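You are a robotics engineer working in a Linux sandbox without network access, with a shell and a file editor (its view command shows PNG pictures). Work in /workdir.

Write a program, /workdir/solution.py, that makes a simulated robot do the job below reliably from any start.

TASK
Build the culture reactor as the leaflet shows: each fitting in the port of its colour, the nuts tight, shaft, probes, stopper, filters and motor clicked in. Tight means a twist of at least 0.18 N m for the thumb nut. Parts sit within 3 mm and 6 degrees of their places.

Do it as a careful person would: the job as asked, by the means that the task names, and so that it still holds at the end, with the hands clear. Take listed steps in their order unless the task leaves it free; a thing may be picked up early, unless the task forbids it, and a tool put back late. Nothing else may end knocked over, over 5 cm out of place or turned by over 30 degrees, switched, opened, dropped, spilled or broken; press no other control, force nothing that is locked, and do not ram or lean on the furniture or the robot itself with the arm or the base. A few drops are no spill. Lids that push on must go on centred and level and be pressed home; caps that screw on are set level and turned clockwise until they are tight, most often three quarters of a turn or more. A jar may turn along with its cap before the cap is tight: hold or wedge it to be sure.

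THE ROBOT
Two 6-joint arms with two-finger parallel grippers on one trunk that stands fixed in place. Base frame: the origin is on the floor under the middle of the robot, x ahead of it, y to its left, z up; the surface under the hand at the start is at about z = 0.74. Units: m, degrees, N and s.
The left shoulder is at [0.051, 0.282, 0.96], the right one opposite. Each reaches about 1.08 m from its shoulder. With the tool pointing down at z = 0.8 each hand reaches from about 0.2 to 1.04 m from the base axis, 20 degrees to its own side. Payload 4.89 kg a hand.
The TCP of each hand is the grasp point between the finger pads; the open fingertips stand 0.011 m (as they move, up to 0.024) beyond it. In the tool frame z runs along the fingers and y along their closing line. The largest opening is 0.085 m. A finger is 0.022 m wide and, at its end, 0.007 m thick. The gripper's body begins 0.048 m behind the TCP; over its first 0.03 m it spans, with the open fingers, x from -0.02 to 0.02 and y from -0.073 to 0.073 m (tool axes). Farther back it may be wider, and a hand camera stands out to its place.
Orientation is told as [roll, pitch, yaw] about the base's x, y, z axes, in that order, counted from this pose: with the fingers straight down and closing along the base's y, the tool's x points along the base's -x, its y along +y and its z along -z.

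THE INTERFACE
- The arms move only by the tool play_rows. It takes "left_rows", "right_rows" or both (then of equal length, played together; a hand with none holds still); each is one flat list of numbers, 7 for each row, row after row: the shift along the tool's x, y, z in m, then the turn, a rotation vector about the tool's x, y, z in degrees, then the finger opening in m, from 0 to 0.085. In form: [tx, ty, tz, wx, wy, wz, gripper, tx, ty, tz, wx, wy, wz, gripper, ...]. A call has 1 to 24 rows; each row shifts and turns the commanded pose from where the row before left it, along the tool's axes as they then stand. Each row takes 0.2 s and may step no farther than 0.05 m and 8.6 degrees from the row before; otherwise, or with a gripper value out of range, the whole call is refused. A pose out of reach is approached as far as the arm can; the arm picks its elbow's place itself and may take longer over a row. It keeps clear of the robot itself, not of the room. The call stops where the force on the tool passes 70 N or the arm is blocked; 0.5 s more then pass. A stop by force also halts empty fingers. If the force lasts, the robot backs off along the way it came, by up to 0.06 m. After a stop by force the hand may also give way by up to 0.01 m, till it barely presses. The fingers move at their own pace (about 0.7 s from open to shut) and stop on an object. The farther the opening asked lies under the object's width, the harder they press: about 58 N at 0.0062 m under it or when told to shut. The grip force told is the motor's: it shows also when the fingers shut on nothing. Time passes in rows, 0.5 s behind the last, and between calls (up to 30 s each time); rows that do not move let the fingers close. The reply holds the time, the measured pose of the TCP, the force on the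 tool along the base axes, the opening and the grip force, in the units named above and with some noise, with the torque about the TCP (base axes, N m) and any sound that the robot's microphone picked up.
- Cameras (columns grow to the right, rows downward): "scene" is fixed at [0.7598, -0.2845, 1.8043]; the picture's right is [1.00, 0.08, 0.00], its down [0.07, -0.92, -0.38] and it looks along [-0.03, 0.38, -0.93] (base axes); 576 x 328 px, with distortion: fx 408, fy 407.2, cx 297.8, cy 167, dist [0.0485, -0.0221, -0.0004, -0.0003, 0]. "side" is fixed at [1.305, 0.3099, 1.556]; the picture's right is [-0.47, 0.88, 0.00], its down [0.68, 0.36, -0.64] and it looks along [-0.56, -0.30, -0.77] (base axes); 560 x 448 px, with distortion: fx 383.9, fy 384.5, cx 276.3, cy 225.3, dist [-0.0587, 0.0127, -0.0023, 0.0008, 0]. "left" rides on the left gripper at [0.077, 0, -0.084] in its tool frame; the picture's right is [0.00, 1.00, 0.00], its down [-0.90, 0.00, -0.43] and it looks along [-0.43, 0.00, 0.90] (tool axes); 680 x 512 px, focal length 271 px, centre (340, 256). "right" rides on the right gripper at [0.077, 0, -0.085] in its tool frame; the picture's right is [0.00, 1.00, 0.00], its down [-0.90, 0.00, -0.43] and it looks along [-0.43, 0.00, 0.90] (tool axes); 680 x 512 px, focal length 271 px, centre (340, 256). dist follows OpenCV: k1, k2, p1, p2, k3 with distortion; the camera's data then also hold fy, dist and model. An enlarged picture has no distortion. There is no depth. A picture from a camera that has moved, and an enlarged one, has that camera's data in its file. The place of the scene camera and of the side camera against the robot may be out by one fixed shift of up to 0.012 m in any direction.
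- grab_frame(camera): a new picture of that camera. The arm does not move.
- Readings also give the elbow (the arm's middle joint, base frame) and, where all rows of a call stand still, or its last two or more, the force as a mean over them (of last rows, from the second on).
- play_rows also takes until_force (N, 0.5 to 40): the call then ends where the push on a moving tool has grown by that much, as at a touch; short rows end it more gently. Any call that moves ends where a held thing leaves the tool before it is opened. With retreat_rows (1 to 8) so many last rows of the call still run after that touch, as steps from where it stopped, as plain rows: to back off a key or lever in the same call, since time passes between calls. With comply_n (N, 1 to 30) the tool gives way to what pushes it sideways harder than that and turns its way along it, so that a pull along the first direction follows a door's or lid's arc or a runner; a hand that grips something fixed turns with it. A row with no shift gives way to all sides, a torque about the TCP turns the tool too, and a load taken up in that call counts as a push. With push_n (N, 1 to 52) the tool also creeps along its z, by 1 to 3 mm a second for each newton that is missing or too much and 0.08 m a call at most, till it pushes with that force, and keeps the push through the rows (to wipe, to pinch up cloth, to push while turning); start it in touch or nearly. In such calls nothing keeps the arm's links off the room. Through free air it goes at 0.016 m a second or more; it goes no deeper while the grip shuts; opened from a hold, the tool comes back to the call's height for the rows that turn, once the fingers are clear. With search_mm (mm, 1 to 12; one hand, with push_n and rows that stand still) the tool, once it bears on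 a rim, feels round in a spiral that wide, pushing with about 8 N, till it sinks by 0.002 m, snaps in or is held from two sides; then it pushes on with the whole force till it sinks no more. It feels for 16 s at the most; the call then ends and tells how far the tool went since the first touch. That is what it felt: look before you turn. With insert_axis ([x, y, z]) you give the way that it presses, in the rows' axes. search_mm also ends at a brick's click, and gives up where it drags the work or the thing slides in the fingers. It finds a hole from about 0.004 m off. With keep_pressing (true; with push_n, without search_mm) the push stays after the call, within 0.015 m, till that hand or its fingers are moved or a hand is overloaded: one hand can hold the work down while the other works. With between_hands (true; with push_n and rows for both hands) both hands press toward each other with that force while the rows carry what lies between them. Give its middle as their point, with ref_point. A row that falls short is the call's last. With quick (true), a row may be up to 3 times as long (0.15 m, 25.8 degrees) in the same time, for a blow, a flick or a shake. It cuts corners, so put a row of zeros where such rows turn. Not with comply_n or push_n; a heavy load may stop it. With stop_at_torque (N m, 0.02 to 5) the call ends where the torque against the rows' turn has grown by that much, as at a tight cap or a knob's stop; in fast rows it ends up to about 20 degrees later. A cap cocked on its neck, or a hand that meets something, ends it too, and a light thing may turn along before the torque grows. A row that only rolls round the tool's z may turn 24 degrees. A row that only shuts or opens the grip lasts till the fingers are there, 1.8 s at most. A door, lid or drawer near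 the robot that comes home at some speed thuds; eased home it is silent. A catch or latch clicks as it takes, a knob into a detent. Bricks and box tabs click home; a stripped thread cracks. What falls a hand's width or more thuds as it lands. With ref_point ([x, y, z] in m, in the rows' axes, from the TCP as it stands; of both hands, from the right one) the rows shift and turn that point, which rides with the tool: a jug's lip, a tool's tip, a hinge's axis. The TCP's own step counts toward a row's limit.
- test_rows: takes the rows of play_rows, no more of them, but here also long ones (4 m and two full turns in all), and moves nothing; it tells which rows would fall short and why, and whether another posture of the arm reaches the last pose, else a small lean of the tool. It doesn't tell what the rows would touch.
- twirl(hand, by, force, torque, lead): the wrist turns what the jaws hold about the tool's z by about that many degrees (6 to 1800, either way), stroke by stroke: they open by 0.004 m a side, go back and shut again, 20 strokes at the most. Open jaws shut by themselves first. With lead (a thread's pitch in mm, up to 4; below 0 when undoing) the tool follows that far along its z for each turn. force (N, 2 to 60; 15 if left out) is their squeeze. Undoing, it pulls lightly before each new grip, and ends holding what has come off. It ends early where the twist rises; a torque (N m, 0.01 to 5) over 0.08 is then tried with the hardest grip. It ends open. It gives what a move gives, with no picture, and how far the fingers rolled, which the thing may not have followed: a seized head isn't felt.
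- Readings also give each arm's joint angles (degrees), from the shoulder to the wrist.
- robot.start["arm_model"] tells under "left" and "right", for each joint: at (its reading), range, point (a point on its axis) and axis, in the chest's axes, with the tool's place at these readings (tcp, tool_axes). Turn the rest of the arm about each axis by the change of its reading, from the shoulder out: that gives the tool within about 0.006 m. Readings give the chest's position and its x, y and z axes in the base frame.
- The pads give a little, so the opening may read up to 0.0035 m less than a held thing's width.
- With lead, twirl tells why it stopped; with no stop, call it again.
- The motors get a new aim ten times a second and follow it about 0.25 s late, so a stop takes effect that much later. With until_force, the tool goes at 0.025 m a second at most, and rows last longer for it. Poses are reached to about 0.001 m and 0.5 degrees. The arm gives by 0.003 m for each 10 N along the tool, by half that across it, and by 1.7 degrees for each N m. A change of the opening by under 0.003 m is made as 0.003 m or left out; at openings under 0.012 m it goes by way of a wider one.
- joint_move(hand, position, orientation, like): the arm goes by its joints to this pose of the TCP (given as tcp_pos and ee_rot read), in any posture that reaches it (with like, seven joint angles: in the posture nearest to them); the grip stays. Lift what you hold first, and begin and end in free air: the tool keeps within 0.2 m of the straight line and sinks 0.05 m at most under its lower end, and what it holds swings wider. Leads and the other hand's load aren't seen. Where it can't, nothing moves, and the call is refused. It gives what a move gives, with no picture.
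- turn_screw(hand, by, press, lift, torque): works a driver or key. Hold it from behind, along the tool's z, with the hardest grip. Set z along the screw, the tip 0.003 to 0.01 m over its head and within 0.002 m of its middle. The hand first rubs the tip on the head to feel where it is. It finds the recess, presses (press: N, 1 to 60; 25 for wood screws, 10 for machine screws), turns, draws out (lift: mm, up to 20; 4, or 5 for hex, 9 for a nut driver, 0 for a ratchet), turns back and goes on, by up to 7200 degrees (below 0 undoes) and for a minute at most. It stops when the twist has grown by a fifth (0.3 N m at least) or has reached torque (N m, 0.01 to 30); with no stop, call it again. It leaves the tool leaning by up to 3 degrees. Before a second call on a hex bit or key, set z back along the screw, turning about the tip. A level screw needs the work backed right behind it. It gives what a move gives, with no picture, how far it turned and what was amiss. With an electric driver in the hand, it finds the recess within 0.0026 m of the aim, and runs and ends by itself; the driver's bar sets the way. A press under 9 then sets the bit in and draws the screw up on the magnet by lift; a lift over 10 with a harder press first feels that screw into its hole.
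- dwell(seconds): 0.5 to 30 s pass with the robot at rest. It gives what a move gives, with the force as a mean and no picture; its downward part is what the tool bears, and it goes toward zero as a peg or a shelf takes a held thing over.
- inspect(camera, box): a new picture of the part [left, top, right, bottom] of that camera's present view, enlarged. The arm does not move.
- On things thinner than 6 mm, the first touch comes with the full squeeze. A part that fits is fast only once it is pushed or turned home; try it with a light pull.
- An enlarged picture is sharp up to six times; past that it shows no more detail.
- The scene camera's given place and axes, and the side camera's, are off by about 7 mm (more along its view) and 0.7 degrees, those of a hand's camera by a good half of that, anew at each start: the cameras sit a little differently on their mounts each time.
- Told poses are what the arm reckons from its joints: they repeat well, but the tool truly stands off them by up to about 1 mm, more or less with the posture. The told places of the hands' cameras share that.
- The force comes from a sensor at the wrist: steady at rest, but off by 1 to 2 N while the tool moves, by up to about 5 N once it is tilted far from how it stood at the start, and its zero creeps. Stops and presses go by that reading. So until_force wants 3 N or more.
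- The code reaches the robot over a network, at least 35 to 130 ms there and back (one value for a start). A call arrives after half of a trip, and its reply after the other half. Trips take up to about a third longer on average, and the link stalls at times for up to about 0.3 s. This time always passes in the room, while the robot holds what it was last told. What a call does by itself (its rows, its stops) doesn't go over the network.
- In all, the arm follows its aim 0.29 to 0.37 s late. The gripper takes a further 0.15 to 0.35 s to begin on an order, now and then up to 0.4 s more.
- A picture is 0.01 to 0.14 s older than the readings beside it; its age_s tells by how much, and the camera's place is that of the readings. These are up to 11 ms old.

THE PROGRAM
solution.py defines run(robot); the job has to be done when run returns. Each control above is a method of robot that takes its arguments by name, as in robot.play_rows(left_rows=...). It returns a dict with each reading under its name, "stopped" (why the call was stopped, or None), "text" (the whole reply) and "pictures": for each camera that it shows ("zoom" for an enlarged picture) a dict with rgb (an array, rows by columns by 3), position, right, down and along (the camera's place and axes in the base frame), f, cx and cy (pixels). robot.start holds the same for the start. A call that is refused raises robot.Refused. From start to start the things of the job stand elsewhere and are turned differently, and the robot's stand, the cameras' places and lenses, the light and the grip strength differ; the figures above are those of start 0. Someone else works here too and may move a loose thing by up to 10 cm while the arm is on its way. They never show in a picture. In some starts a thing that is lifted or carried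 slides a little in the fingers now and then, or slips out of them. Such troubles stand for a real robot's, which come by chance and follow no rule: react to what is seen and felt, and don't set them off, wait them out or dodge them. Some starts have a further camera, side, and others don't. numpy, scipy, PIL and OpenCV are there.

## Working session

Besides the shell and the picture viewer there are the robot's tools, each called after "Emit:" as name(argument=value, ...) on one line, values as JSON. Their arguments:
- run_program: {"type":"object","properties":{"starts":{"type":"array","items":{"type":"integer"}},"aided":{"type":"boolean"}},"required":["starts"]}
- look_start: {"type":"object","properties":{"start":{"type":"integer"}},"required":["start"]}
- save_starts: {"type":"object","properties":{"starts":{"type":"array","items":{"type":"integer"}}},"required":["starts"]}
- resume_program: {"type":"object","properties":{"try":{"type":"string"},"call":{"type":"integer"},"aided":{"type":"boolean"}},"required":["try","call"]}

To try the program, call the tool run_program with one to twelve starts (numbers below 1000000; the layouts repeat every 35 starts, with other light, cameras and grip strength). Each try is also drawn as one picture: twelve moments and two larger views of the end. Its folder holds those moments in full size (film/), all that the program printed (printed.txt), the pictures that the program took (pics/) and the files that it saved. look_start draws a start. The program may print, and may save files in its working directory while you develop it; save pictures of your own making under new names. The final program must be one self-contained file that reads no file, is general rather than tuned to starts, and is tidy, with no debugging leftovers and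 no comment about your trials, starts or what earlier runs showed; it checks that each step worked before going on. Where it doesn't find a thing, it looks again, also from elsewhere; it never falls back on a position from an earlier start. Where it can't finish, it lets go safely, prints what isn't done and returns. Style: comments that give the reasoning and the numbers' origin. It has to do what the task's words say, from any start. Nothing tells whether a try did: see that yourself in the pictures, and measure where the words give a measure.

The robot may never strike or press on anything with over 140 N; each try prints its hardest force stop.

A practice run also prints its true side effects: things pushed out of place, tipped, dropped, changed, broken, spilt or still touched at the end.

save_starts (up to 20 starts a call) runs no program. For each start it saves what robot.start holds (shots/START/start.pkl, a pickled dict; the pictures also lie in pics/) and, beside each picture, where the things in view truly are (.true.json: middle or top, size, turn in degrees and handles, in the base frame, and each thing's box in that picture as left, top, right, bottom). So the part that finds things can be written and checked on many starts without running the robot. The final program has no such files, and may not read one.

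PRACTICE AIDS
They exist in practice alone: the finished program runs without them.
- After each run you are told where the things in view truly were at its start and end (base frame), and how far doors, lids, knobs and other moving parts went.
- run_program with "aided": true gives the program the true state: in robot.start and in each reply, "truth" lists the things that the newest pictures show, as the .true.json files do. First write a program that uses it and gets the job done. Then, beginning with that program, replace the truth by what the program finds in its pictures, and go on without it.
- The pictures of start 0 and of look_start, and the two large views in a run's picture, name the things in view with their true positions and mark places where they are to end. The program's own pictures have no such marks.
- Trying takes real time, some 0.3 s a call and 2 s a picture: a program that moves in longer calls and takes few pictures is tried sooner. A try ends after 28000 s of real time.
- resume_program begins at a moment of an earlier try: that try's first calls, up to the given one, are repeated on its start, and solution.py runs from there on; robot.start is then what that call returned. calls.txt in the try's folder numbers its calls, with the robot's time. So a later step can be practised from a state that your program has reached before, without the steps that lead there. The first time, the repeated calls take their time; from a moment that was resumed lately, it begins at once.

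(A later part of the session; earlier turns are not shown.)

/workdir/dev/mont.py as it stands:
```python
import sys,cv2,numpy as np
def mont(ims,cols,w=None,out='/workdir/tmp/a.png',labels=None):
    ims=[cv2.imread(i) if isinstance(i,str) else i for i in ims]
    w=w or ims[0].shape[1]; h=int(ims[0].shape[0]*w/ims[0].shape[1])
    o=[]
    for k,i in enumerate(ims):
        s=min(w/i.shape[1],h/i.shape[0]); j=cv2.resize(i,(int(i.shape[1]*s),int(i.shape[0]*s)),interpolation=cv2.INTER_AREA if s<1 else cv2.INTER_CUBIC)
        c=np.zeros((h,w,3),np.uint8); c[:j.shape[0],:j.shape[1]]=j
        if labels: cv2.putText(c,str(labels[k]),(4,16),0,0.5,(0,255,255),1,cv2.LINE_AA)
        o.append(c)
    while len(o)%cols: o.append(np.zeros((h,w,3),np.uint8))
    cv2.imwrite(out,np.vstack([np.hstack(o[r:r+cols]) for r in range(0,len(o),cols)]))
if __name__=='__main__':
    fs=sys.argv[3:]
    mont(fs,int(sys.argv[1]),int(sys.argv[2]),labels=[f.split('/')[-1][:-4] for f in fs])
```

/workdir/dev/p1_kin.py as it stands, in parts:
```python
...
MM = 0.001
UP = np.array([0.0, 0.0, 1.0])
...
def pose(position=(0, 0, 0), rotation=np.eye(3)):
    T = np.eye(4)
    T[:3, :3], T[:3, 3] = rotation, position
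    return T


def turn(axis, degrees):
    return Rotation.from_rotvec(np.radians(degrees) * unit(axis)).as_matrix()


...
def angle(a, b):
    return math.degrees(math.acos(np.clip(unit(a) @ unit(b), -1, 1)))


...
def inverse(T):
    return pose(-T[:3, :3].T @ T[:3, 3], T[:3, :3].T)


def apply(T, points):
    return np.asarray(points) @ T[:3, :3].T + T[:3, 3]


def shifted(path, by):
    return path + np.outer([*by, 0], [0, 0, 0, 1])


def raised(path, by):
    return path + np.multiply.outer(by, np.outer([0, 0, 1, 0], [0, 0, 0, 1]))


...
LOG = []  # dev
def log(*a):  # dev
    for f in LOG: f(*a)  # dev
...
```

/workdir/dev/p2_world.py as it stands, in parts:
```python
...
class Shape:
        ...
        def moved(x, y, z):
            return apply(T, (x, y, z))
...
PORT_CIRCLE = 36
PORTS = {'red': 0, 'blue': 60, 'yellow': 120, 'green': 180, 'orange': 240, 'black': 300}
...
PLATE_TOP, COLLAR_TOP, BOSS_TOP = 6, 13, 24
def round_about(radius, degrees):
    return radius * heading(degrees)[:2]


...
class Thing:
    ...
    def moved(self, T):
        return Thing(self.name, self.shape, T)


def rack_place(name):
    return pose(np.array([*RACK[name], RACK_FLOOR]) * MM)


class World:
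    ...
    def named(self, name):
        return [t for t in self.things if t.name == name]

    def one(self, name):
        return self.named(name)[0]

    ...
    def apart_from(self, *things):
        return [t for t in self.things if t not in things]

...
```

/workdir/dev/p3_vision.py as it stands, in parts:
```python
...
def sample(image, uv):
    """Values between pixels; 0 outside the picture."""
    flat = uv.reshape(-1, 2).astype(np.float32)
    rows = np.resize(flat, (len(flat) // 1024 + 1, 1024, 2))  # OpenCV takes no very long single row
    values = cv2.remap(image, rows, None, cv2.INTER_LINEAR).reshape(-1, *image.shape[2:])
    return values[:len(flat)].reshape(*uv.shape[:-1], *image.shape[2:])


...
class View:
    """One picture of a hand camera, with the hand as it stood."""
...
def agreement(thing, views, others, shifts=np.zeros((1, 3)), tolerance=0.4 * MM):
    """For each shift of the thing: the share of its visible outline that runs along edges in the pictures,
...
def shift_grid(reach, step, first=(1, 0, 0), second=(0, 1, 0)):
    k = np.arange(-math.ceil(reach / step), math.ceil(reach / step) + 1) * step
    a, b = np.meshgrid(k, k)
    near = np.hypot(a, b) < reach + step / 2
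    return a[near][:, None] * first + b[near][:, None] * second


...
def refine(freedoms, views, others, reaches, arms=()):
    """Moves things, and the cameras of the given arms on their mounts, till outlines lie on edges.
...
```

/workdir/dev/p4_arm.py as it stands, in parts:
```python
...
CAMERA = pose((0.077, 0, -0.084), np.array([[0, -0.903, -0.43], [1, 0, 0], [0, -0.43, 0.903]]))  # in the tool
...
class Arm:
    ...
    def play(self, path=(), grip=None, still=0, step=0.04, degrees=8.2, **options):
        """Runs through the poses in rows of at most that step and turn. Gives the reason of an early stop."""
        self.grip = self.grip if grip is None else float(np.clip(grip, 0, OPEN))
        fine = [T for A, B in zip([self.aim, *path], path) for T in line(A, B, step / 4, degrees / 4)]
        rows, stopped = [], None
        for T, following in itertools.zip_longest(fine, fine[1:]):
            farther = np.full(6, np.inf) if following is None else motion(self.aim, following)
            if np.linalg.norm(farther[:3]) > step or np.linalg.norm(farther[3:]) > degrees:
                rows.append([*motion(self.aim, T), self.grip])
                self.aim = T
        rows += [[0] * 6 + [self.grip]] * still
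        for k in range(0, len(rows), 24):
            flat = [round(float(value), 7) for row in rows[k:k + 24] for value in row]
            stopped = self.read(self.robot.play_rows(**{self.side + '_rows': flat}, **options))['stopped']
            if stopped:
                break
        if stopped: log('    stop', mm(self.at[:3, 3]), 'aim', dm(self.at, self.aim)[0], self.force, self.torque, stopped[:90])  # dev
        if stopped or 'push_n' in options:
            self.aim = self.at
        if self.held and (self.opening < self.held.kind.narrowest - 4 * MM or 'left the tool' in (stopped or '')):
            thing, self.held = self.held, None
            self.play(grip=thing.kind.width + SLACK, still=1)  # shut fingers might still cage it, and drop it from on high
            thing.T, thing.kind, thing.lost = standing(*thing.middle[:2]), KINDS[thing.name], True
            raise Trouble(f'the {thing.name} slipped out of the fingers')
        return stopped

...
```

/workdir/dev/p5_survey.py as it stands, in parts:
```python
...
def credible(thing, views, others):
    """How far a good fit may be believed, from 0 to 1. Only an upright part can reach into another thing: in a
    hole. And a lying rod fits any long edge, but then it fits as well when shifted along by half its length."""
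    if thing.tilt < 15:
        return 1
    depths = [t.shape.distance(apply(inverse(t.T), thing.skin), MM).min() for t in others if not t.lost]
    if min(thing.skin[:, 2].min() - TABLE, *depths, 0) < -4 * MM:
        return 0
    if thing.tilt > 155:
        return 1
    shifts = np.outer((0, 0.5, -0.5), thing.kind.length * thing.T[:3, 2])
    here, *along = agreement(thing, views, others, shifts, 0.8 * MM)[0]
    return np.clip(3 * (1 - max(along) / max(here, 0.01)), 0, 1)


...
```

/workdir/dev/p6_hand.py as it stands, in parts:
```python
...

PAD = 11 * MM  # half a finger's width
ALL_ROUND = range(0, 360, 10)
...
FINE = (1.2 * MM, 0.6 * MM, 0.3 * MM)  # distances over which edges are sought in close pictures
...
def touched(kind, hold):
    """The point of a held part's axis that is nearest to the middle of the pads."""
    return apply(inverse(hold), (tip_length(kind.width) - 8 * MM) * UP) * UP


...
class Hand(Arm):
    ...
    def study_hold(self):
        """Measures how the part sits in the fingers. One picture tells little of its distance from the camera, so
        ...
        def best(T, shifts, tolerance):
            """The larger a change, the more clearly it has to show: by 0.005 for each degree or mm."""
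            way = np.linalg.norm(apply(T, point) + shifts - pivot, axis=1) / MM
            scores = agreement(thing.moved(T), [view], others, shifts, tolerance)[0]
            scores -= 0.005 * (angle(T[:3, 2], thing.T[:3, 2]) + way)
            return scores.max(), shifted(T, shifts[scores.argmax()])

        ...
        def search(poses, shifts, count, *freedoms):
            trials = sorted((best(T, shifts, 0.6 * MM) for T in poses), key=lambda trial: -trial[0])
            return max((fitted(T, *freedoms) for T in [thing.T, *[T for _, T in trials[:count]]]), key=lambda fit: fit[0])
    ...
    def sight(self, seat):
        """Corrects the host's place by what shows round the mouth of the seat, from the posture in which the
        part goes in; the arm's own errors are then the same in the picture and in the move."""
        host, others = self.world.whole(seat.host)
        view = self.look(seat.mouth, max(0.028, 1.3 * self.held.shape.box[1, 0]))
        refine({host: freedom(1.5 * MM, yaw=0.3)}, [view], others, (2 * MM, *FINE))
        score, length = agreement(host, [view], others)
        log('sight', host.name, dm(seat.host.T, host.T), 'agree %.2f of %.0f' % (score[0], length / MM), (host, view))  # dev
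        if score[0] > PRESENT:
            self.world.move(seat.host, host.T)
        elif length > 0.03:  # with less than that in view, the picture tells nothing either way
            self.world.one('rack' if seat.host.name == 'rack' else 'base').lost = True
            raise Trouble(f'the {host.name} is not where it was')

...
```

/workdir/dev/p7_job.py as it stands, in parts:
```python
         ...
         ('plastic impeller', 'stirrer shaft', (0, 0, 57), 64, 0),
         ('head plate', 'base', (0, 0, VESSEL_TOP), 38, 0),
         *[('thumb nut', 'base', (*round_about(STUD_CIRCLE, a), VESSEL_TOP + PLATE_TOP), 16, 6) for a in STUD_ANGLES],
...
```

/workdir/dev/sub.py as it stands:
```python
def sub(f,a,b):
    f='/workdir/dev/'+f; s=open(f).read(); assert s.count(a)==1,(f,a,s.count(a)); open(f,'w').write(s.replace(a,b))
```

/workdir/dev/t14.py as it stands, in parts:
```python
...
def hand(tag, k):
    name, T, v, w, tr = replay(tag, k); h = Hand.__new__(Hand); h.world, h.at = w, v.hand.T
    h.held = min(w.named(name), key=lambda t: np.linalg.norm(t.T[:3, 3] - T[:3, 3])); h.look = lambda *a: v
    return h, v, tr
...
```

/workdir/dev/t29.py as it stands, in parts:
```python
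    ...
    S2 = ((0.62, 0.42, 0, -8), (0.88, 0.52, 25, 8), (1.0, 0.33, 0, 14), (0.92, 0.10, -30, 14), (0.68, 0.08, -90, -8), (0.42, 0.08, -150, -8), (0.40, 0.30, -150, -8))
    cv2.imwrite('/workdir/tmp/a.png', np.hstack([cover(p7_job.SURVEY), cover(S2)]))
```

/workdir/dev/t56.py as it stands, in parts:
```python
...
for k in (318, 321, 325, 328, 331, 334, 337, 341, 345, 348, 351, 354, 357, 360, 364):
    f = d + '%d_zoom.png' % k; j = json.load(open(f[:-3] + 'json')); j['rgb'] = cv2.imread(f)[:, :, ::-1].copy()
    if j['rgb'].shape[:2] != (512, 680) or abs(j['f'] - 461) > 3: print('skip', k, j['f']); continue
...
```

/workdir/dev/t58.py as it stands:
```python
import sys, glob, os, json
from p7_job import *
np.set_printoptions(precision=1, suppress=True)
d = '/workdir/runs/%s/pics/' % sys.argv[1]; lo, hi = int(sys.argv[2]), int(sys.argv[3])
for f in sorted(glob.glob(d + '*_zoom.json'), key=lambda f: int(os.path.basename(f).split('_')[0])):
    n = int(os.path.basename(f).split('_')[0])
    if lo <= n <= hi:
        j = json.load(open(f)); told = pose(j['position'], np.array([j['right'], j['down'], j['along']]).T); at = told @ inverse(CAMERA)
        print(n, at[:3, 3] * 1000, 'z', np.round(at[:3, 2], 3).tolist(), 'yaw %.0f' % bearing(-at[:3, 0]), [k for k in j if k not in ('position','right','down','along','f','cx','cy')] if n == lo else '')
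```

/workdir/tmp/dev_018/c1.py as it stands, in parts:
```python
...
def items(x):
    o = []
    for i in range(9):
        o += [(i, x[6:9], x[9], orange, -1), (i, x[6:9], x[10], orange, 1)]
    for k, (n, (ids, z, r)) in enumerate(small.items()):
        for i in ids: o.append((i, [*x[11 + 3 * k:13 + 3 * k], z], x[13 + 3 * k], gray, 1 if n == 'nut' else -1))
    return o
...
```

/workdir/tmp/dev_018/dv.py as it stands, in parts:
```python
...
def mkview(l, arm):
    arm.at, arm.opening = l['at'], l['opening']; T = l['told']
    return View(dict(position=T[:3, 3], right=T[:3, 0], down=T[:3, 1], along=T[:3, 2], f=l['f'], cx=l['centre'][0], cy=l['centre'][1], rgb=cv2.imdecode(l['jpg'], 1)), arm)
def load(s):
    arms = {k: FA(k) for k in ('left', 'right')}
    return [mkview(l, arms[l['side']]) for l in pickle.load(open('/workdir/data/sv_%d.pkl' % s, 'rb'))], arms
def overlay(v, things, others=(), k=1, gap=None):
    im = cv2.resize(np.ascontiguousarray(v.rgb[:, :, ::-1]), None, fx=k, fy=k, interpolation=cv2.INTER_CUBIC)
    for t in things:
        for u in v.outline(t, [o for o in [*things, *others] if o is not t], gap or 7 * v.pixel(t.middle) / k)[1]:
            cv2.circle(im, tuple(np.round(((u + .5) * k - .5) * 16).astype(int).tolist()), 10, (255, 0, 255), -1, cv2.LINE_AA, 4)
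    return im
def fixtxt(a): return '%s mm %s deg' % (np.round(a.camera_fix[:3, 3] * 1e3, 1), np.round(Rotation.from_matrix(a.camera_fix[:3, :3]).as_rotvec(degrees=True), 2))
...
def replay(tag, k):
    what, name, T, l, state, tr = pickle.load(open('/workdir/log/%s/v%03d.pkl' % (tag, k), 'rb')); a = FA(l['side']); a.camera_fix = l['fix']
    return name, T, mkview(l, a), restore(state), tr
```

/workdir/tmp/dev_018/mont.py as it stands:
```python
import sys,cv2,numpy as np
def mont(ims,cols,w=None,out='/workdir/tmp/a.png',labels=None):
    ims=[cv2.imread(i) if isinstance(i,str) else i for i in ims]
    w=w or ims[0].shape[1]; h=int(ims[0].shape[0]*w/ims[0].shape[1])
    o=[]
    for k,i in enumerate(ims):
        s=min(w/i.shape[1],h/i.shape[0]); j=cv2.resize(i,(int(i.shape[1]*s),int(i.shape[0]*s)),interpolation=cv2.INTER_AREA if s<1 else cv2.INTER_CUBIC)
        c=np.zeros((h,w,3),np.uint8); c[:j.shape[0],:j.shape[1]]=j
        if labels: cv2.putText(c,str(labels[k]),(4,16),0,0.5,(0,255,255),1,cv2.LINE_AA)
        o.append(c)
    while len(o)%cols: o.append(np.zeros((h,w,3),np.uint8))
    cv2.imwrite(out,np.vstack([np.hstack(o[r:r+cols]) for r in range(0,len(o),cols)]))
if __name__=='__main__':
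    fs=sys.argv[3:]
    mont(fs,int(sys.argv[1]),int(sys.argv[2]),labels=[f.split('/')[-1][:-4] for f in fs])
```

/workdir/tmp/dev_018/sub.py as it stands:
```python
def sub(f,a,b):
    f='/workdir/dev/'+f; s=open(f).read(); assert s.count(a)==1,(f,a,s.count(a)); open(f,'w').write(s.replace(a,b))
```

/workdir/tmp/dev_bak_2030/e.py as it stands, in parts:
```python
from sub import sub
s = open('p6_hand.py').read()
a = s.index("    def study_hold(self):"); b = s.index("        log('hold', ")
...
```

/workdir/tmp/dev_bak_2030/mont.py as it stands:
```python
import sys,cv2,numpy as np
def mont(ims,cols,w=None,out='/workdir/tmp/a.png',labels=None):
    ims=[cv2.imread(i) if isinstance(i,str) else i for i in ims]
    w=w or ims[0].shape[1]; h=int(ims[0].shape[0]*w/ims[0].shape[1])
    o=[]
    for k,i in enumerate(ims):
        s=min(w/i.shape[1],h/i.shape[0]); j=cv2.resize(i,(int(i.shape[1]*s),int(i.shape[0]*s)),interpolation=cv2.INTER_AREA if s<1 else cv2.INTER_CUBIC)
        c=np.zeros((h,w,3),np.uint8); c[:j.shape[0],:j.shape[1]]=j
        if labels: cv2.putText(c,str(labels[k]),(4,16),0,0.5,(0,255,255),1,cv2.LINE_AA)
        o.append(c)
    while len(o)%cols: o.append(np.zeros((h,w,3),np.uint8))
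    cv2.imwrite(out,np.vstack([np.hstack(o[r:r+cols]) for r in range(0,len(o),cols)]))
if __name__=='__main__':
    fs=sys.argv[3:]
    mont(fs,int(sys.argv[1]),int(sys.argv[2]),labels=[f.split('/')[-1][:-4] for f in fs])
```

```bash
cd /workdir/dev; cat > t59.py <<'EOF'
import sys, glob, os, json
from dv import *
from p7_job import *
np.set_printoptions(precision=1, suppress=True)
run = '045_start201'; d = '/workdir/runs/%s/pics/' % run
name, T, v0, world, _ = replay('rp_' + run, 73); arm = v0.arm; thing = world.one(name)
print(fixtxt(arm))
def view(n, opening=.018):
    j = json.load(open(d + '%d_zoom.json' % n)); j['rgb'] = cv2.imread(d + '%d_zoom.png' % n)[:, :, ::-1].copy()
    told = pose(j['position'], np.array([j['right'], j['down'], j['along']]).T); at = told @ inverse(CAMERA)
    at[:3, :3] = Rotation.from_matrix(at[:3, :3]).as_matrix(); arm.at, arm.opening = at, opening
    return View(j, arm), at
seatp = world.one('head plate').T @ pose(np.array([*round_about(PORT_CIRCLE, PORTS['blue']), COLLAR_TOP - 70 + 100]) * MM)
seatr = raised(world.one('rack').T @ rack_place(name), 65 * MM)
others = world.apart_from(thing); ims = []
def desc(H):
    a = math.degrees(math.atan2(H[0, 2], -H[2, 2])); p = apply(H, (0, 0, .09))
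    return 'swing %.1f roll %.1f head %s tip %s' % (a, math.degrees(math.asin(H[1, 2])), p * 1e3, H[:3, 3] * 1e3)
for n, S in ((641, seatp), (653, seatp), (658, seatp), (669, seatr), (724, seatr), (727, seatr), (738, seatp), (741, seatp), (750, seatr)):
    v, at = view(n); H = inverse(at) @ S
    print(n, 'believed', desc(H), '%.2f' % agreement(thing.moved(S), [v], others)[0][0])
    x, y, z = at[:3, :3].T; pivot = apply(S, (0, 0, .09)); trials = []
    for swing in np.arange(-45, 45, 1.5):
      for roll in (-3, -1.5, 0, 1.5, 3):
        T = pose(pivot, turn(y, swing) @ turn(np.cross(y, S[:3, 2]), roll)) @ pose(-pivot) @ S
        sh = shift_grid(.016, .8 * MM, x, z); sc = agreement(thing.moved(T), [v], others, sh, .6 * MM)[0]
        trials.append((sc.max(), shifted(T, sh[sc.argmax()])))
    trials.sort(key=lambda t: -t[0]); out = []
    for sc, T in trials[:12]:
        t = thing.moved(T); refine({t: np.diag([2 * MM] * 3 + [.05] * 3)}, [v], others, FINE); a, l = agreement(t, [v], others); out.append((a[0], l, t.T))
    out.sort(key=lambda t: -t[0])
    for a, l, T in out[:3]: print('    ', desc(inverse(at) @ T), '%.2f of %.0f' % (a, l / MM))
    ims += [overlay(v, [thing.moved(T)], others)[100:420, 180:500] for T in (S, out[0][2])]
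cv2.imwrite('/workdir/tmp/a.png', np.vstack([np.hstack(ims[k:k + 6]) for k in range(0, 18, 6)]))
EOF
time ./py t59.py
```

```text
[ 1.6 -0.8 -1.3] mm [-0.4 -0.5  0.1] deg
641 believed swing 22.0 roll 0.1 head [-1.9  0.8 21.3] tip [-35.6   0.7 104.7] 0.36
     swing 22.1 roll -0.3 head [-3.6  0.  26.3] tip [-37.5   0.5 109.6] 0.70 of 210
     swing 24.8 roll 0.3 head [ 0.5  0.4 20.7] tip [-37.3  -0.1 102.4] 0.64 of 182
     swing 25.9 roll 0.6 head [ 1.4  0.5 19.3] tip [-37.8  -0.5 100.3] 0.62 of 166
653 believed swing 22.5 roll -0.5 head [-3.  -1.6 22.8] tip [-37.5  -0.9 105.9] 0.09
     swing 32.8 roll 3.0 head [-14.3  -2.1  35.7] tip [-62.9  -6.8 111.3] 0.69 of 131
     swing 32.2 roll 2.5 head [-12.9  -2.1  34. ] tip [-60.9  -6.  110.1] 0.68 of 138
     swing 33.1 roll 2.3 head [-13.3  -2.   35.3] tip [-62.4  -5.6 110.6] 0.67 of 133
658 believed swing 34.1 roll 0.3 head [-9.6 -0.6 28.6] tip [-60.1  -1.1 103.1] 0.58
     swing 34.0 roll -0.5 head [-8.8 -0.3 29.6] tip [-59.2   0.6 104.2] 0.79 of 114
     swing 35.0 roll -1.3 head [-19.2  -0.6  41. ] tip [-70.8   1.5 114.8] 0.79 of 128
     swing 33.9 roll 2.4 head [-8.9 -0.9 29.7] tip [-59.1  -4.7 104.3] 0.78 of 114
669 believed swing 33.9 roll -0.3 head [-7.7 -0.7 28.9] tip [-58.   -0.3 103.6] 0.58
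     swing 34.0 roll 0.5 head [-8.1 -0.3 28.3] tip [-58.4  -1.1 102.9] 0.77 of 107
     swing 33.9 roll 0.3 head [-8.3 -0.3 28.5] tip [-58.5  -0.7 103.2] 0.76 of 112
     swing 33.9 roll 2.0 head [-8.5 -0.5 28.8] tip [-58.6  -3.7 103.5] 0.75 of 114
724 believed swing 60.0 roll -0.0 head [-2.9 -1.  23.7] tip [-80.8  -1.   68.7] 0.21
     swing 38.8 roll 1.4 head [-5.7 -0.6 34.2] tip [-62.   -2.7 104.3] 0.74 of 114
     swing 38.5 roll 2.6 head [-5.  -0.8 33.4] tip [-61.   -4.9 103.8] 0.72 of 118
     swing 38.0 roll 0.9 head [-1.3 -0.4 32.4] tip [-56.7  -1.9 103.2] 0.70 of 125
727 believed swing 42.0 roll 2.1 head [-1.7 -1.5 31.6] tip [-61.9  -4.9  98.4] 0.60
     swing 40.8 roll 0.5 head [-11.   -1.2  41.6] tip [-69.8  -2.  109.7] 0.66 of 168
     swing 40.1 roll 0.0 head [-11.7  -1.5  42.3] tip [-69.7  -1.5 111.1] 0.66 of 157
     swing 35.3 roll 4.3 head [ 1.1 -1.5 30.2] tip [-50.8  -8.3 103.4] 0.65 of 83
738 believed swing 41.2 roll 2.8 head [-3.9 -0.9 32.7] tip [-63.2  -5.4 100.3] 0.45
     swing 38.4 roll 1.3 head [-5.6 -0.6 35.4] tip [-61.4  -2.7 105.9] 0.74 of 115
     swing 38.4 roll 1.8 head [-5.9 -0.7 35.9] tip [-61.7  -3.5 106.5] 0.72 of 120
     swing 38.2 roll 2.1 head [-5.2 -0.8 34.9] tip [-60.8  -4.  105.6] 0.72 of 115
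741 believed swing 38.4 roll 2.6 head [-7.6  0.1 36.2] tip [-63.4  -4.  106.7] 0.31
     swing 57.8 roll -0.0 head [-1.8  0.1 22.9] tip [-77.9   0.1  70.9] 0.78 of 245
     swing 58.0 roll 0.0 head [-2.5  0.2 24. ] tip [-78.9   0.1  71.6] 0.77 of 245
     swing 56.8 roll 0.0 head [-0.8  0.1 21.6] tip [-76.1   0.1  70.9] 0.75 of 235
750 believed swing 38.8 roll 2.7 head [-6.5  0.7 35.6] tip [-62.8  -3.6 105.7] 0.24
     swing 61.0 roll 0.5 head [-1.7  0.  22.5] tip [-80.4  -0.7  66.2] 0.67 of 267
     swing 38.9 roll 0.6 head [-9.1  0.3 41.4] tip [-65.6  -0.7 111.4] 0.58 of 141
     swing 38.6 roll -0.5 head [-8.6  0.7 40.9] tip [-64.8   1.5 111.2] 0.58 of 130
real	0m35.238s
user	0m33.214s
sys	0m3.751s
```

```bash
cd /workdir/dev; ./py t58.py 045_start204 690 860 | cut -c1-90; sed -n '690,760p' ../runs/045_start204/calls.txt | tr '\n' ';' | sed 's/play_rows//g'; ls ../runs/045_start204/film
```

```text
693 [772.5 211.  953. ] z [-0.005, 0.014, -1.0] yaw 91 
697 [694.3 -79.3 921.9] z [-0.001, -0.0, -1.0] yaw 90 
700 [695.1 -63.1 913.1] z [0.002, 0.008, -1.0] yaw 93 
708 [ 807.9  205.8 1022.3] z [0.005, -0.002, -1.0] yaw 142 
710 [ 807.9  205.8 1022.4] z [0.005, -0.002, -1.0] yaw 142 
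717 [807.8 205.3 965.2] z [0.0, 0.005, -1.0] yaw 142 
721 [485.3 136.6 840.7] z [0.005, -0.005, -1.0] yaw 135 
725 [503.  108.3 806.7] z [0.679, -0.206, -0.705] yaw -17 
732 [769.7 225.  970.3] z [0.146, -0.692, -0.707] yaw 101 
735 [769.7 225.1 970.3] z [0.146, -0.692, -0.707] yaw 101 
753 [773.5 210.7 987.3] z [0.001, 0.002, -1.0] yaw 92 
756 [515.9 -78.  842.5] z [-0.0, -0.002, -1.0] yaw 90 
761 [ 503.8 -137.5  804.6] z [0.59, 0.633, -0.501] yaw -133 
770 [798.  206.9 970.3] z [0.495, -0.077, -0.866] yaw -8 
772 [798.  206.9 970.3] z [0.495, -0.077, -0.866] yaw -8 
787 [809.9 205.9 991. ] z [0.004, 0.002, -1.0] yaw -8 
790 [520.8 -36.  879.6] z [-0.007, -0.0, -1.0] yaw -15 
793 [489.5 -11.7 810.6] z [-0.283, -0.416, -0.864] yaw -123 
803 [ 685.  -437.4 1127.7] z [-0.139, -0.002, -0.99] yaw 1 
806 [ 881.5 -415.  1159.6] z [0.245, 0.001, -0.97] yaw 0 
809 [ 833.  -205.2 1159.3] z [0.21, 0.124, -0.97] yaw 30 
813 [ 677.9  -72.6 1128.2] z [0.005, -0.135, -0.991] yaw 91 
816 [ 362.2 -106.9 1127.9] z [0.122, -0.068, -0.99] yaw 150 
819 [ 344.1 -327.1 1127.5] z [0.119, -0.067, -0.991] yaw 150 
823 [ 685.5  319.4 1126.3] z [-0.136, -0.001, -0.991] yaw 0 
826 [ 862.8  398.8 1136.2] z [0.002, -0.003, -1.0] yaw 75 
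829 [ 881.6  300.5 1157.7] z [0.24, 0.001, -0.971] yaw 0 
832 [ 834.7   89.5 1157.7] z [0.208, -0.12, -0.971] yaw -30 
835 [ 681.   -44.9 1126.5] z [0.002, 0.137, -0.991] yaw -90 
838 [ 364.4  -12.6 1127.1] z [0.119, 0.068, -0.991] yaw -150 
841 [ 344.6  207.3 1126.9] z [0.12, 0.069, -0.99] yaw -150 
844 [ 702.6  178.  1067. ] z [-0.005, -0.0, -1.0] yaw -0 
847 [ 785.8   94.  1067.5] z [-0.006, 0.0, -1.0] yaw 90 
851 [ 866.6  198.9 1066.9] z [0.0, 0.002, -1.0] yaw -165 
854 [ 786.   260.8 1067.4] z [-0.004, 0.001, -1.0] yaw -90 
859 [ 727.5 -334.2 1128.9] z [-0.137, -0.001, -0.991] yaw 0 
690 1211.5 s ;691 1212.7 s ;692 1215.0 s ;693 1215.9 s ;694 1217.4 s ;695 1219.0 s ;696 1219.9 s ;697 1220.0 s inspect;698 1223.4 s ;699 1224.3 s ;700 1224.5 s inspect;701 1230.8 s ;702 1232.6 s ;703 1233.7 s ;704 1234.6 s ;705 1234.7 s inspect;706 1238.0 s ;707 1239.4 s ;708 1241.0 s ;709 1242.7 s ;710 1248.6 s ;711 1250.4 s ;712 1252.4 s ;713 1253.3 s ;714 1253.5 s inspect;715 1254.8 s ;716 1254.9 s inspect;717 1256.5 s ;718 1257.8 s ;719 1259.3 s ;720 1260.6 s ;721 1262.2 s ;722 1264.0 s ;723 1265.1 s ;724 1266.5 s ;725 1268.8 s ;726 1269.7 s ;727 1271.3 s ;728 1272.9 s ;729 1273.8 s ;730 1273.9 s inspect;731 1282.5 s ;732 1283.4 s ;733 1283.5 s inspect;734 1293.0 s ;735 1293.9 s ;736 1294.2 s inspect;737 1296.3 s ;738 1297.7 s ;739 1300.1 s ;740 1301.6 s ;741 1304.9 s ;742 1306.8 s ;743 1311.8 s ;744 1315.8 s ;745 1317.6 s ;746 1317.7 s inspect;747 1319.7 s ;748 1320.6 s ;749 1320.7 s inspect;750 1322.6 s ;751 1323.5 s ;752 1323.7 s inspect;753 1326.2 s ;754 1327.2 s ;755 1327.3 s inspect;756 1330.2 s ;757 1331.1 s ;758 1331.2 s inspect;759 1333.3 s ;760 1334.3 s ;00_0s.png
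01_48s.png
02_132s.png
03_207s.png
04_322s.png
05_506s.png
06_702s.png
07_919s.png
08_1134s.png
09_1399s.png
10_1720s.png
11_2099s.png
```

```bash
cd /workdir/dev; ./py t58.py 045_start211 700 1000 | cut -c1-90 | awk '{print}' | tr '\n' ';' | cut -c1-5000
```

```text
711 [802.4 183.  987.3] z [0.005, 0.001, -1.0] yaw 69 ;714 [ 684.  -186.5  842.3] z [0.0, 0.001, -1.0] yaw 75 ;717 [ 673.6 -233.8  806.6] z [-0.002, 0.003, -1.0] yaw -25 ;724 [ 660.5 -227.9  797.1] z [0.002, 0.001, -1.0] yaw 70 ;733 [ 672.5 -184.   841.6] z [0.003, -0.001, -1.0] yaw 75 ;736 [ 667.  -216.7  808.3] z [-0.209, -0.579, -0.788] yaw 70 ;743 [822.2 176.8 972. ] z [0.77, -0.15, -0.621] yaw -11 ;745 [822.2 176.8 972.1] z [0.77, -0.15, -0.621] yaw -11 ;750 [ 641.8 -336.2 1128.4] z [-0.135, 0.0, -0.991] yaw -0 ;753 [ 819.6 -416.  1139.1] z [0.002, 0.001, -1.0] yaw -75 ;756 [ 837.9 -317.2 1160.7] z [0.243, 0.001, -0.97] yaw -0 ;759 [ 790.7 -106.4 1160.1] z [0.208, 0.123, -0.97] yaw 30 ;762 [ 636.8   27.9 1129.2] z [0.001, -0.139, -0.991] yaw 90 ;765 [ 320.8   -5.1 1128.2] z [0.126, -0.066, -0.99] yaw 150 ;768 [ 301.  -224.4 1127.6] z [0.119, -0.069, -0.991] yaw 150 ;773 [ 642.9  422.  1130.3] z [-0.134, 0.004, -0.991] yaw -0 ;776 [ 820.9  500.6 1141.5] z [0.0, 0.003, -1.0] yaw 75 ;779 [ 839.3  402.2 1162. ] z [0.246, 0.003, -0.97] yaw -0 ;782 [ 791.9  191.2 1160.4] z [0.213, -0.115, -0.97] yaw -30 ;785 [ 637.8   57.3 1128.5] z [0.003, 0.141, -0.99] yaw -90 ;788 [ 322.    89.7 1128.1] z [0.121, 0.076, -0.99] yaw -150 ;791 [ 301.7  309.1 1129. ] z [0.12, 0.074, -0.99] yaw -150 ;794 [ 731.5  146.7 1069.4] z [0.002, 0.006, -1.0] yaw -0 ;797 [ 815.3   63.3 1068.9] z [-0.001, 0.008, -1.0] yaw 90 ;801 [ 874.1  204.9 1070. ] z [0.004, 0.008, -1.0] yaw -135 ;804 [ 814.8  230.1 1069.6] z [0.002, 0.005, -1.0] yaw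 -90 ;807 [857.6 135.7 955.8] z [0.002, 0.006, -1.0] yaw -15 ;810 [ 829.2  171.4 1044.8] z [0.001, 0.005, -1.0] yaw 60 ;814 [ 839.7  121.7 1009.8] z [-0.001, 0.006, -1.0] yaw 135 ;818 [ 787.1  139.4 1044.5] z [0.004, 0.006, -1.0] yaw -165 ;821 [803.6 104.3 955.4] z [0.0, 0.007, -1.0] yaw -105 ;826 [822.3 176.2 971.6] z [0.777, -0.154, -0.61] yaw -12 ;828 [822.3 176.2 971.6] z [0.777, -0.154, -0.61] yaw -12 ;833 [ 684.3 -439.4 1128.2] z [-0.135, 0.002, -0.991] yaw -0 ;836 [ 880.3 -418.8 1160.2] z [0.245, 0.003, -0.97] yaw 0 ;839 [ 833.6 -209.  1160.5] z [0.212, 0.125, -0.969] yaw 30 ;842 [ 678.8  -74.3 1129. ] z [0.004, -0.135, -0.991] yaw 90 ;845 [ 363.1 -107.4 1127.8] z [0.124, -0.067, -0.99] yaw 150 ;848 [ 343.5 -327.  1128.1] z [0.121, -0.066, -0.991] yaw 150 ;852 [ 685.1  318.6 1129.6] z [-0.135, 0.009, -0.991] yaw 0 ;856 [ 862.3  397.4 1139.8] z [-0.001, 0.005, -1.0] yaw 75 ;859 [ 881.8  298.6 1160.3] z [0.242, 0.008, -0.97] yaw -0 ;862 [ 834.2   87.5 1159. ] z [0.213, -0.113, -0.971] yaw -30 ;865 [ 680.3  -46.3 1126.4] z [0.004, 0.148, -0.989] yaw -90 ;868 [ 364.2  -13.7 1126.7] z [0.123, 0.075, -0.99] yaw -150 ;871 [ 344.2  206.  1127.3] z [0.123, 0.076, -0.99] yaw -150 ;874 [ 731.   146.1 1068.5] z [0.0, 0.009, -1.0] yaw -0 ;877 [ 814.5   62.6 1068. ] z [0.0, 0.008, -1.0] yaw 90 ;881 [ 873.3  204.5 1069.4] z [0.002, 0.007, -1.0] yaw -135 ;884 [ 814.6  229.  1069. ] z [-0.001, 0.008, -1.0] yaw -90 ;888 [873.9 319.1 800.7] z [0.529, 0.317, -0.787] yaw -150 ;898 [812.3 149.3 938.8] z [0.003, -0.0, -1.0] yaw -45 ;902 [ 829.1  171.7 1042.8] z [-0.003, -0.002, -1.0] yaw 60 ;905 [816.6 144.8 938.7] z [-0.0, 0.003, -1.0] yaw 135 ;909 [ 787.   140.1 1043. ] z [-0.001, -0.0, -1.0] yaw -165 ;912 [815.7 150.1 939.3] z [-0.003, -0.001, -1.0] yaw -105 ;917 [872.4 280.4 842.6]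 z [-0.003, -0.001, -1.0] yaw -105 ;922 [872.4 318.1 808.9] z [0.533, 0.306, -0.789] yaw -150 ;930 [822.2 178.1 968.9] z [0.775, -0.159, -0.612] yaw -11 ;932 [822.2 178.1 968.9] z [0.775, -0.159, -0.612] yaw -11 ;947 [838.1 173.7 989.7] z [-0.001, -0.008, -1.0] yaw -12 ;951 [504.9 -58.9 877.5] z [-0.001, 0.002, -1.0] yaw -15 ;954 [479.  -40.  808.8] z [-0.432, -0.24, -0.869] yaw -150 ;962 [487.6 -56.5 827.1] z [0.66, 0.558, -0.503] yaw -140 ;971 [465.8 -78.6 901.2] z [0.002, -0.006, -1.0] yaw -135 ;975 [495.7 -49.7 848.7] z [0.002, -0.005, -1.0] yaw -130 ;984 [814.1 146.7 991.2] z [0.001, 0.001, -1.0] yaw -102 ;986 [814.2 146.7 991.2] z [0.001, 0.001, -1.0] yaw -102 ;
```

```bash
cd /workdir/dev; P=../runs/045_start211/pics; Q=../runs/045_start204/pics; ./py mont.py 4 400 $(for n in 743 745 826 828 930 932; do echo $P/${n}_zoom.png; done) $Q/790_zoom.png $Q/793_zoom.png
```

```text
(no output)
```

View /workdir/tmp/a.png

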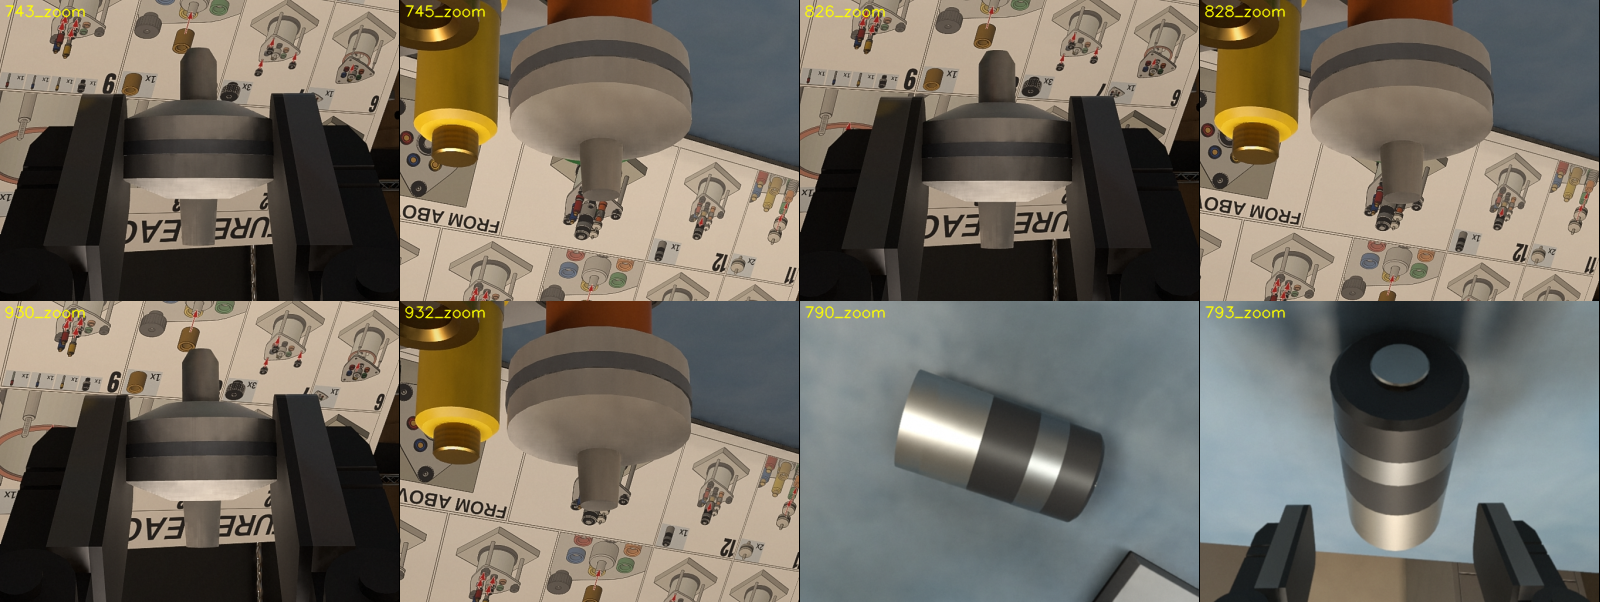

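```bash
cd /workdir/dev; cat > e1.py <<'EOF'
from sub import sub
sub('p6_hand.py', """            scores = agreement(thing.moved(T), [view], others, shifts, tolerance)[0]
            scores -= 0.005""", """            scores, length = agreement(thing.moved(T), [view], others, shifts, tolerance)
            scores = VAR[0] + (scores - VAR[0]) * min(length / agreement(thing, [view], others, tolerance=tolerance)[1], VAR[2]) ** VAR[1] if VAR[1] else scores
            scores -= 0.005""")
sub('p6_hand.py', "PAD = 11 * MM", "VAR = [0, 0, 1]\nPAD = 11 * MM")
EOF
cp p6_hand.py /workdir/tmp/p6_before.py; ./py e1.py
cat > t60.py <<'EOF'
"""collects recorded hold views of rods"""
import glob, re
from dv import *
out = []
for f in sorted(glob.glob('/workdir/log/0[34]*/log.txt')):
    tag = f.split('/')[-2]
    for l in open(f):
        m = re.search(r' hold ([0-9.]+) .* (slid|SLID) ([0-9.]+) .*#(\d+)', l)
        if m and m[2] == 'slid' and float(m[1]) > .55:
            try: what, name, T, lv, state, tr = pickle.load(open('/workdir/log/%s/v%03d.pkl' % (tag, int(m[4])), 'rb'))
            except Exception: continue
            H = inverse(lv['at']) @ T
            out.append((tag, int(m[4]), name, round(math.degrees(math.atan2(H[0, 2], -H[2, 2]))), float(m[1])))
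pickle.dump(out, open('/workdir/tmp/holds.pkl', 'wb'))
import collections
print(len(out)); c = collections.Counter((n.split()[-1], 10 * round(a / 10)) for _, _, n, a, _ in out)
for k in sorted(c): print(k, c[k], end='; ')
EOF
./py t60.py
```

```text
573
('condenser', 0) 21; ('condenser', 10) 2; ('condenser', 40) 2; ('coupling', 0) 29; ('coupling', 10) 1; ('coupling', 20) 1; ('filter', -90) 3; ('filter', -40) 2; ('filter', -30) 8; ('filter', 0) 2; ('filter', 40) 10; ('filter', 50) 1; ('filter', 60) 3; ('filter', 90) 6; ('filter', 100) 1; ('impeller', -30) 1; ('impeller', -10) 1; ('impeller', 0) 22; ('impeller', 10) 9; ('impeller', 20) 5; ('impeller', 30) 1; ('impeller', 60) 1; ('motor', -60) 1; ('motor', 0) 23; ('motor', 60) 29; ('motor', 90) 6; ('motor', 100) 1; ('nut', -120) 1; ('nut', 0) 93; ('nut', 10) 10; ('nut', 20) 5; ('nut', 30) 1; ('nut', 40) 2; ('nut', 60) 1; ('nut', 90) 1; ('pipe', 0) 18; ('pipe', 10) 8; ('plate', -60) 1; ('plate', -40) 3; ('plate', -30) 1; ('plate', 0) 11; ('plate', 10) 9; ('plate', 20) 10; ('plate', 30) 9; ('plate', 40) 2; ('probe', 0) 70; ('probe', 10) 8; ('probe', 20) 2; ('shaft', -90) 1; ('shaft', 0) 27; ('shaft', 10) 10; ('shaft', 20) 1; ('shaft', 40) 1; ('shaft', 90) 2; ('sleeve', 0) 33; ('sleeve', 10) 1; ('sleeve', 20) 1; ('stopper', -120) 2; ('stopper', -90) 1; ('stopper', -50) 1; ('stopper', -40) 3; ('stopper', -30) 13; ('stopper', 40) 3; ('stopper', 50) 3; ('stopper', 60) 3; ('stopper', 90) 8; ('stopper', 100) 1; 
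```

```bash
cd /workdir/dev; cat > t61.py <<'EOF'
"""study_hold variants on recorded views: t61.py PART(0/1)"""
import sys, json, random, collections
from dv import *
import p6_hand, p1_kin
from p7_job import *
cv2.setNumThreads(1); np.set_printoptions(precision=1, suppress=True); p1_kin.LOG[:] = []
VARS = eval(sys.argv[2])
def study(view, at, world, thing, prior):
    h = Hand.__new__(Hand); h.world, h.at, h.held, h.hold = world, at, thing, inverse(at) @ prior; thing.T = prior; thing.lost = False; h.look = lambda *a: view
    ch = h.study_hold(); return ch, thing.T, thing.lost
def err(T, S):
    e = apply(inverse(S), T[:3, 3]) * 1e3; return np.hypot(*e[:2]), e[2], angle(T[:3, 2], S[:3, 2])
if sys.argv[1] == 's':
    run = '045_start201'; d = '/workdir/runs/%s/pics/' % run
    name, T, v0, world, _ = replay('rp_' + run, 73); arm = v0.arm; thing = world.one(name)
    def H(swing, head): R = turn((0, 1, 0), -swing) @ np.diag([1., -1, -1]); return pose(np.array(head) * MM - R @ (0, 0, .09), R)
    for n, prior, true in ((641, (22, (-1.9, .8, 21.3)), (22.1, (-3.6, 0, 26.3))), (641, (22, (-1.2, 0, 20.5)), (22.1, (-3.6, 0, 26.3))), (653, (22.5, (-3, -1, 22.8)), (33, (-9, -1, 29.6))),
                           *[(n, (60, (-2.9, 0, 23.7)), (58.5, (-1.8, 0, 22.9))) for n in (724, 727, 738, 741, 750)]):
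        j = json.load(open(d + '%d_zoom.json' % n)); j['rgb'] = cv2.imread(d + '%d_zoom.png' % n)[:, :, ::-1].copy()
        at = pose(j['position'], np.array([j['right'], j['down'], j['along']]).T) @ inverse(CAMERA); at[:3, :3] = Rotation.from_matrix(at[:3, :3]).as_matrix(); arm.at, arm.opening = at, .018
        v = View(j, arm); out = []
        for var in VARS:
            p6_hand.VAR[:] = var; ch, T, lost = study(v, at, world, thing, at @ H(*prior)); out.append('%s%s %.1f/%.1f/%.0f' % ('S' if ch else 'k', 'L' * int(lost), *err(T, at @ H(*true))))
        print(n, *out, sep=' | ')
    sys.exit()
groups = collections.defaultdict(list); rng = random.Random(1)
for c in pickle.load(open('/workdir/tmp/holds.pkl', 'rb')):
    if c[2] != 'head plate': groups[c[2].split()[-1], round(c[3] / 15)].append(c)
cases = [c for k in sorted(groups) for c in rng.sample(groups[k], min(len(groups[k]), 4 if k[0] in ('probe', 'pipe', 'shaft', 'condenser') else 1)) if abs(c[3]) < 65]
t0 = time.time(); bad = collections.Counter(); n = 0
for tag, k, name, lean, sc in cases[int(sys.argv[1])::2]:
    name, S, v, world, _ = replay(tag, k); at = v.hand.T; thing = min(world.named(name), key=lambda t: np.linalg.norm((t.T - S)[:3, 3])); r = random.Random(k)
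    pivot = apply(S, touched(thing.kind, inverse(at) @ S))
    for swing, slide in ((0, 0), (r.choice((-1, 1)) * r.uniform(4, 13), r.uniform(2, 7))):
        prior = shifted(pose(pivot, turn(at[:3, 1], swing)) @ pose(-pivot) @ S, slide * MM * UP + r.gauss(0, .5) * MM * at[:3, 0]); out = []; n += 1
        for i, var in enumerate(VARS):
            p6_hand.VAR[:] = var; ch, T, lost = study(v, at, world, thing, prior); e = err(T, S); bad[i, bool(swing)] += e[0] > 2 or abs(e[1]) > 8
            out.append('%s%s %.1f/%.1f/%.0f' % ('S' if ch else 'k', 'L' * int(lost), *e))
        if len({round(float(o.split()[1].split('/')[0])) for o in out}) > 1: print(tag, k, name, lean, '%.0f %.0f' % (swing, slide), *out, sep=' | ', flush=True)
    if time.time() - t0 > 480: break
print(n, len(cases), sorted(bad.items()))
EOF
./py t61.py s "[(0,0,1),(.2,.5,1),(.2,1,1),(.2,.5,9),(.3,1,1),(.3,1,9)]"
```

```text
641 | S 0.5/0.3/0 | S 0.5/0.3/0 | S 0.5/0.3/0 | S 0.5/0.3/0 | S 0.5/0.3/0 | S 0.5/0.3/0
641 | S 0.5/0.3/0 | S 0.5/0.3/0 | S 0.5/0.3/0 | S 0.5/-1.2/0 | S 0.5/0.3/0 | S 0.5/-1.2/0
653 | S 1.2/7.2/1 | S 1.2/7.2/1 | S 1.4/10.7/1 | S 1.2/7.2/1 | S 1.4/10.7/1 | S 1.4/10.7/1
724 | S 32.7/-2.2/16 | S 7.2/-2.4/4 | S 7.2/-2.4/4 | S 7.2/-2.4/4 | S 7.2/-2.4/4 | S 7.2/-2.4/4
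727 | k 4.7/-1.4/3 | k 4.7/-1.4/3 | k 4.7/-1.4/3 | k 4.7/-1.4/3 | k 4.7/-1.4/3 | k 4.7/-1.4/3
738 | k 1.3/-1.1/0 | k 1.3/-1.1/0 | k 1.3/-1.1/0 | k 1.3/-1.1/0 | k 1.3/-1.1/0 | k 1.3/-1.1/0
741 | k 1.3/-1.2/0 | k 1.3/-1.2/0 | k 1.3/-1.1/0 | k 1.3/-1.2/0 | k 1.3/-1.1/0 | k 1.3/-1.1/0
750 | k 4.1/-1.0/3 | k 4.1/-1.0/3 | k 4.1/-1.0/3 | k 4.1/-1.0/3 | k 4.1/-1.0/3 | k 4.1/-1.0/3
```

```bash
cd /workdir/dev; V="[(0,0,1),(.2,.5,1),(.2,1,1),(.2,.5,9)]"; ./py t61.py 0 "$V" > /tmp/a0.txt 2>&1 & ./py t61.py 1 "$V" > /tmp/a1.txt 2>&1; wait; cat /tmp/a0.txt /tmp/a1.txt
```

```text
035_start130 | 51 | thumb nut | 30 | -12 5 | S 3.2/-0.7/11 | S 3.2/-0.7/11 | S 3.2/-0.7/11 | S 4.3/-0.1/14
041_start168 | 72 | acidity probe | 0 | -11 6 | S 1.6/4.1/3 | S 1.6/4.1/3 | S 1.6/4.1/3 | S 0.0/-0.1/0
035_start121 | 8 | stirrer shaft | 0 | -7 4 | k 4.5/3.1/4 | k 4.5/3.1/4 | k 4.5/3.1/4 | S 0.7/-2.4/1
044_start179 | 12 | stirrer shaft | 12 | 6 5 | S 1.3/6.8/3 | S 5.3/-0.7/8 | S 5.3/-0.7/8 | S 5.3/-0.7/8
041_start158 | 15 | stirrer shaft | 12 | -4 6 | k 1.6/5.6/2 | k 1.6/5.6/2 | k 1.6/5.6/2 | S 0.1/0.8/0
60 60 [((0, False), np.int64(0)), ((0, True), np.int64(4)), ((1, False), np.int64(0)), ((1, True), np.int64(5)), ((2, False), np.int64(0)), ((2, True), np.int64(5)), ((3, False), np.int64(0)), ((3, True), np.int64(4))]
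043_start175 | 109 | vent condenser | 45 | 6 4 | k 5.5/4.6/5 | k 5.5/4.6/5 | k 5.5/4.6/5 | S 0.2/-2.1/0
035_start121 | 52 | thumb nut | 38 | 4 6 | S 1.3/0.2/4 | S 1.3/0.2/4 | S 1.3/0.2/4 | S 2.0/0.7/7
035_start131 | 75 | acidity probe | 12 | 9 4 | S 1.2/2.0/1 | S 0.0/-0.3/0 | S 0.2/-1.3/0 | S 0.0/-0.3/0
035_start122 | 9 | stirrer shaft | 12 | 10 3 | S 0.7/1.6/1 | S 0.0/-1.6/0 | S 9.9/1.4/11 | S 0.0/-1.6/0
041_start159 | 15 | stirrer shaft | 12 | -4 6 | k 2.1/5.7/2 | k 2.1/5.7/2 | k 2.1/5.7/2 | S 0.1/-1.6/0
043_start197 | 80 | blanking stopper | 60 | 8 6 | S 3.7/5.6/13 | S 2.5/7.5/12 | S 1.2/3.2/3 | S 1.2/3.2/3
60 60 [((0, False), np.int64(0)), ((0, True), np.int64(4)), ((1, False), np.int64(0)), ((1, True), np.int64(4)), ((2, False), np.int64(0)), ((2, True), np.int64(4)), ((3, False), np.int64(0)), ((3, True), np.int64(2))]
```

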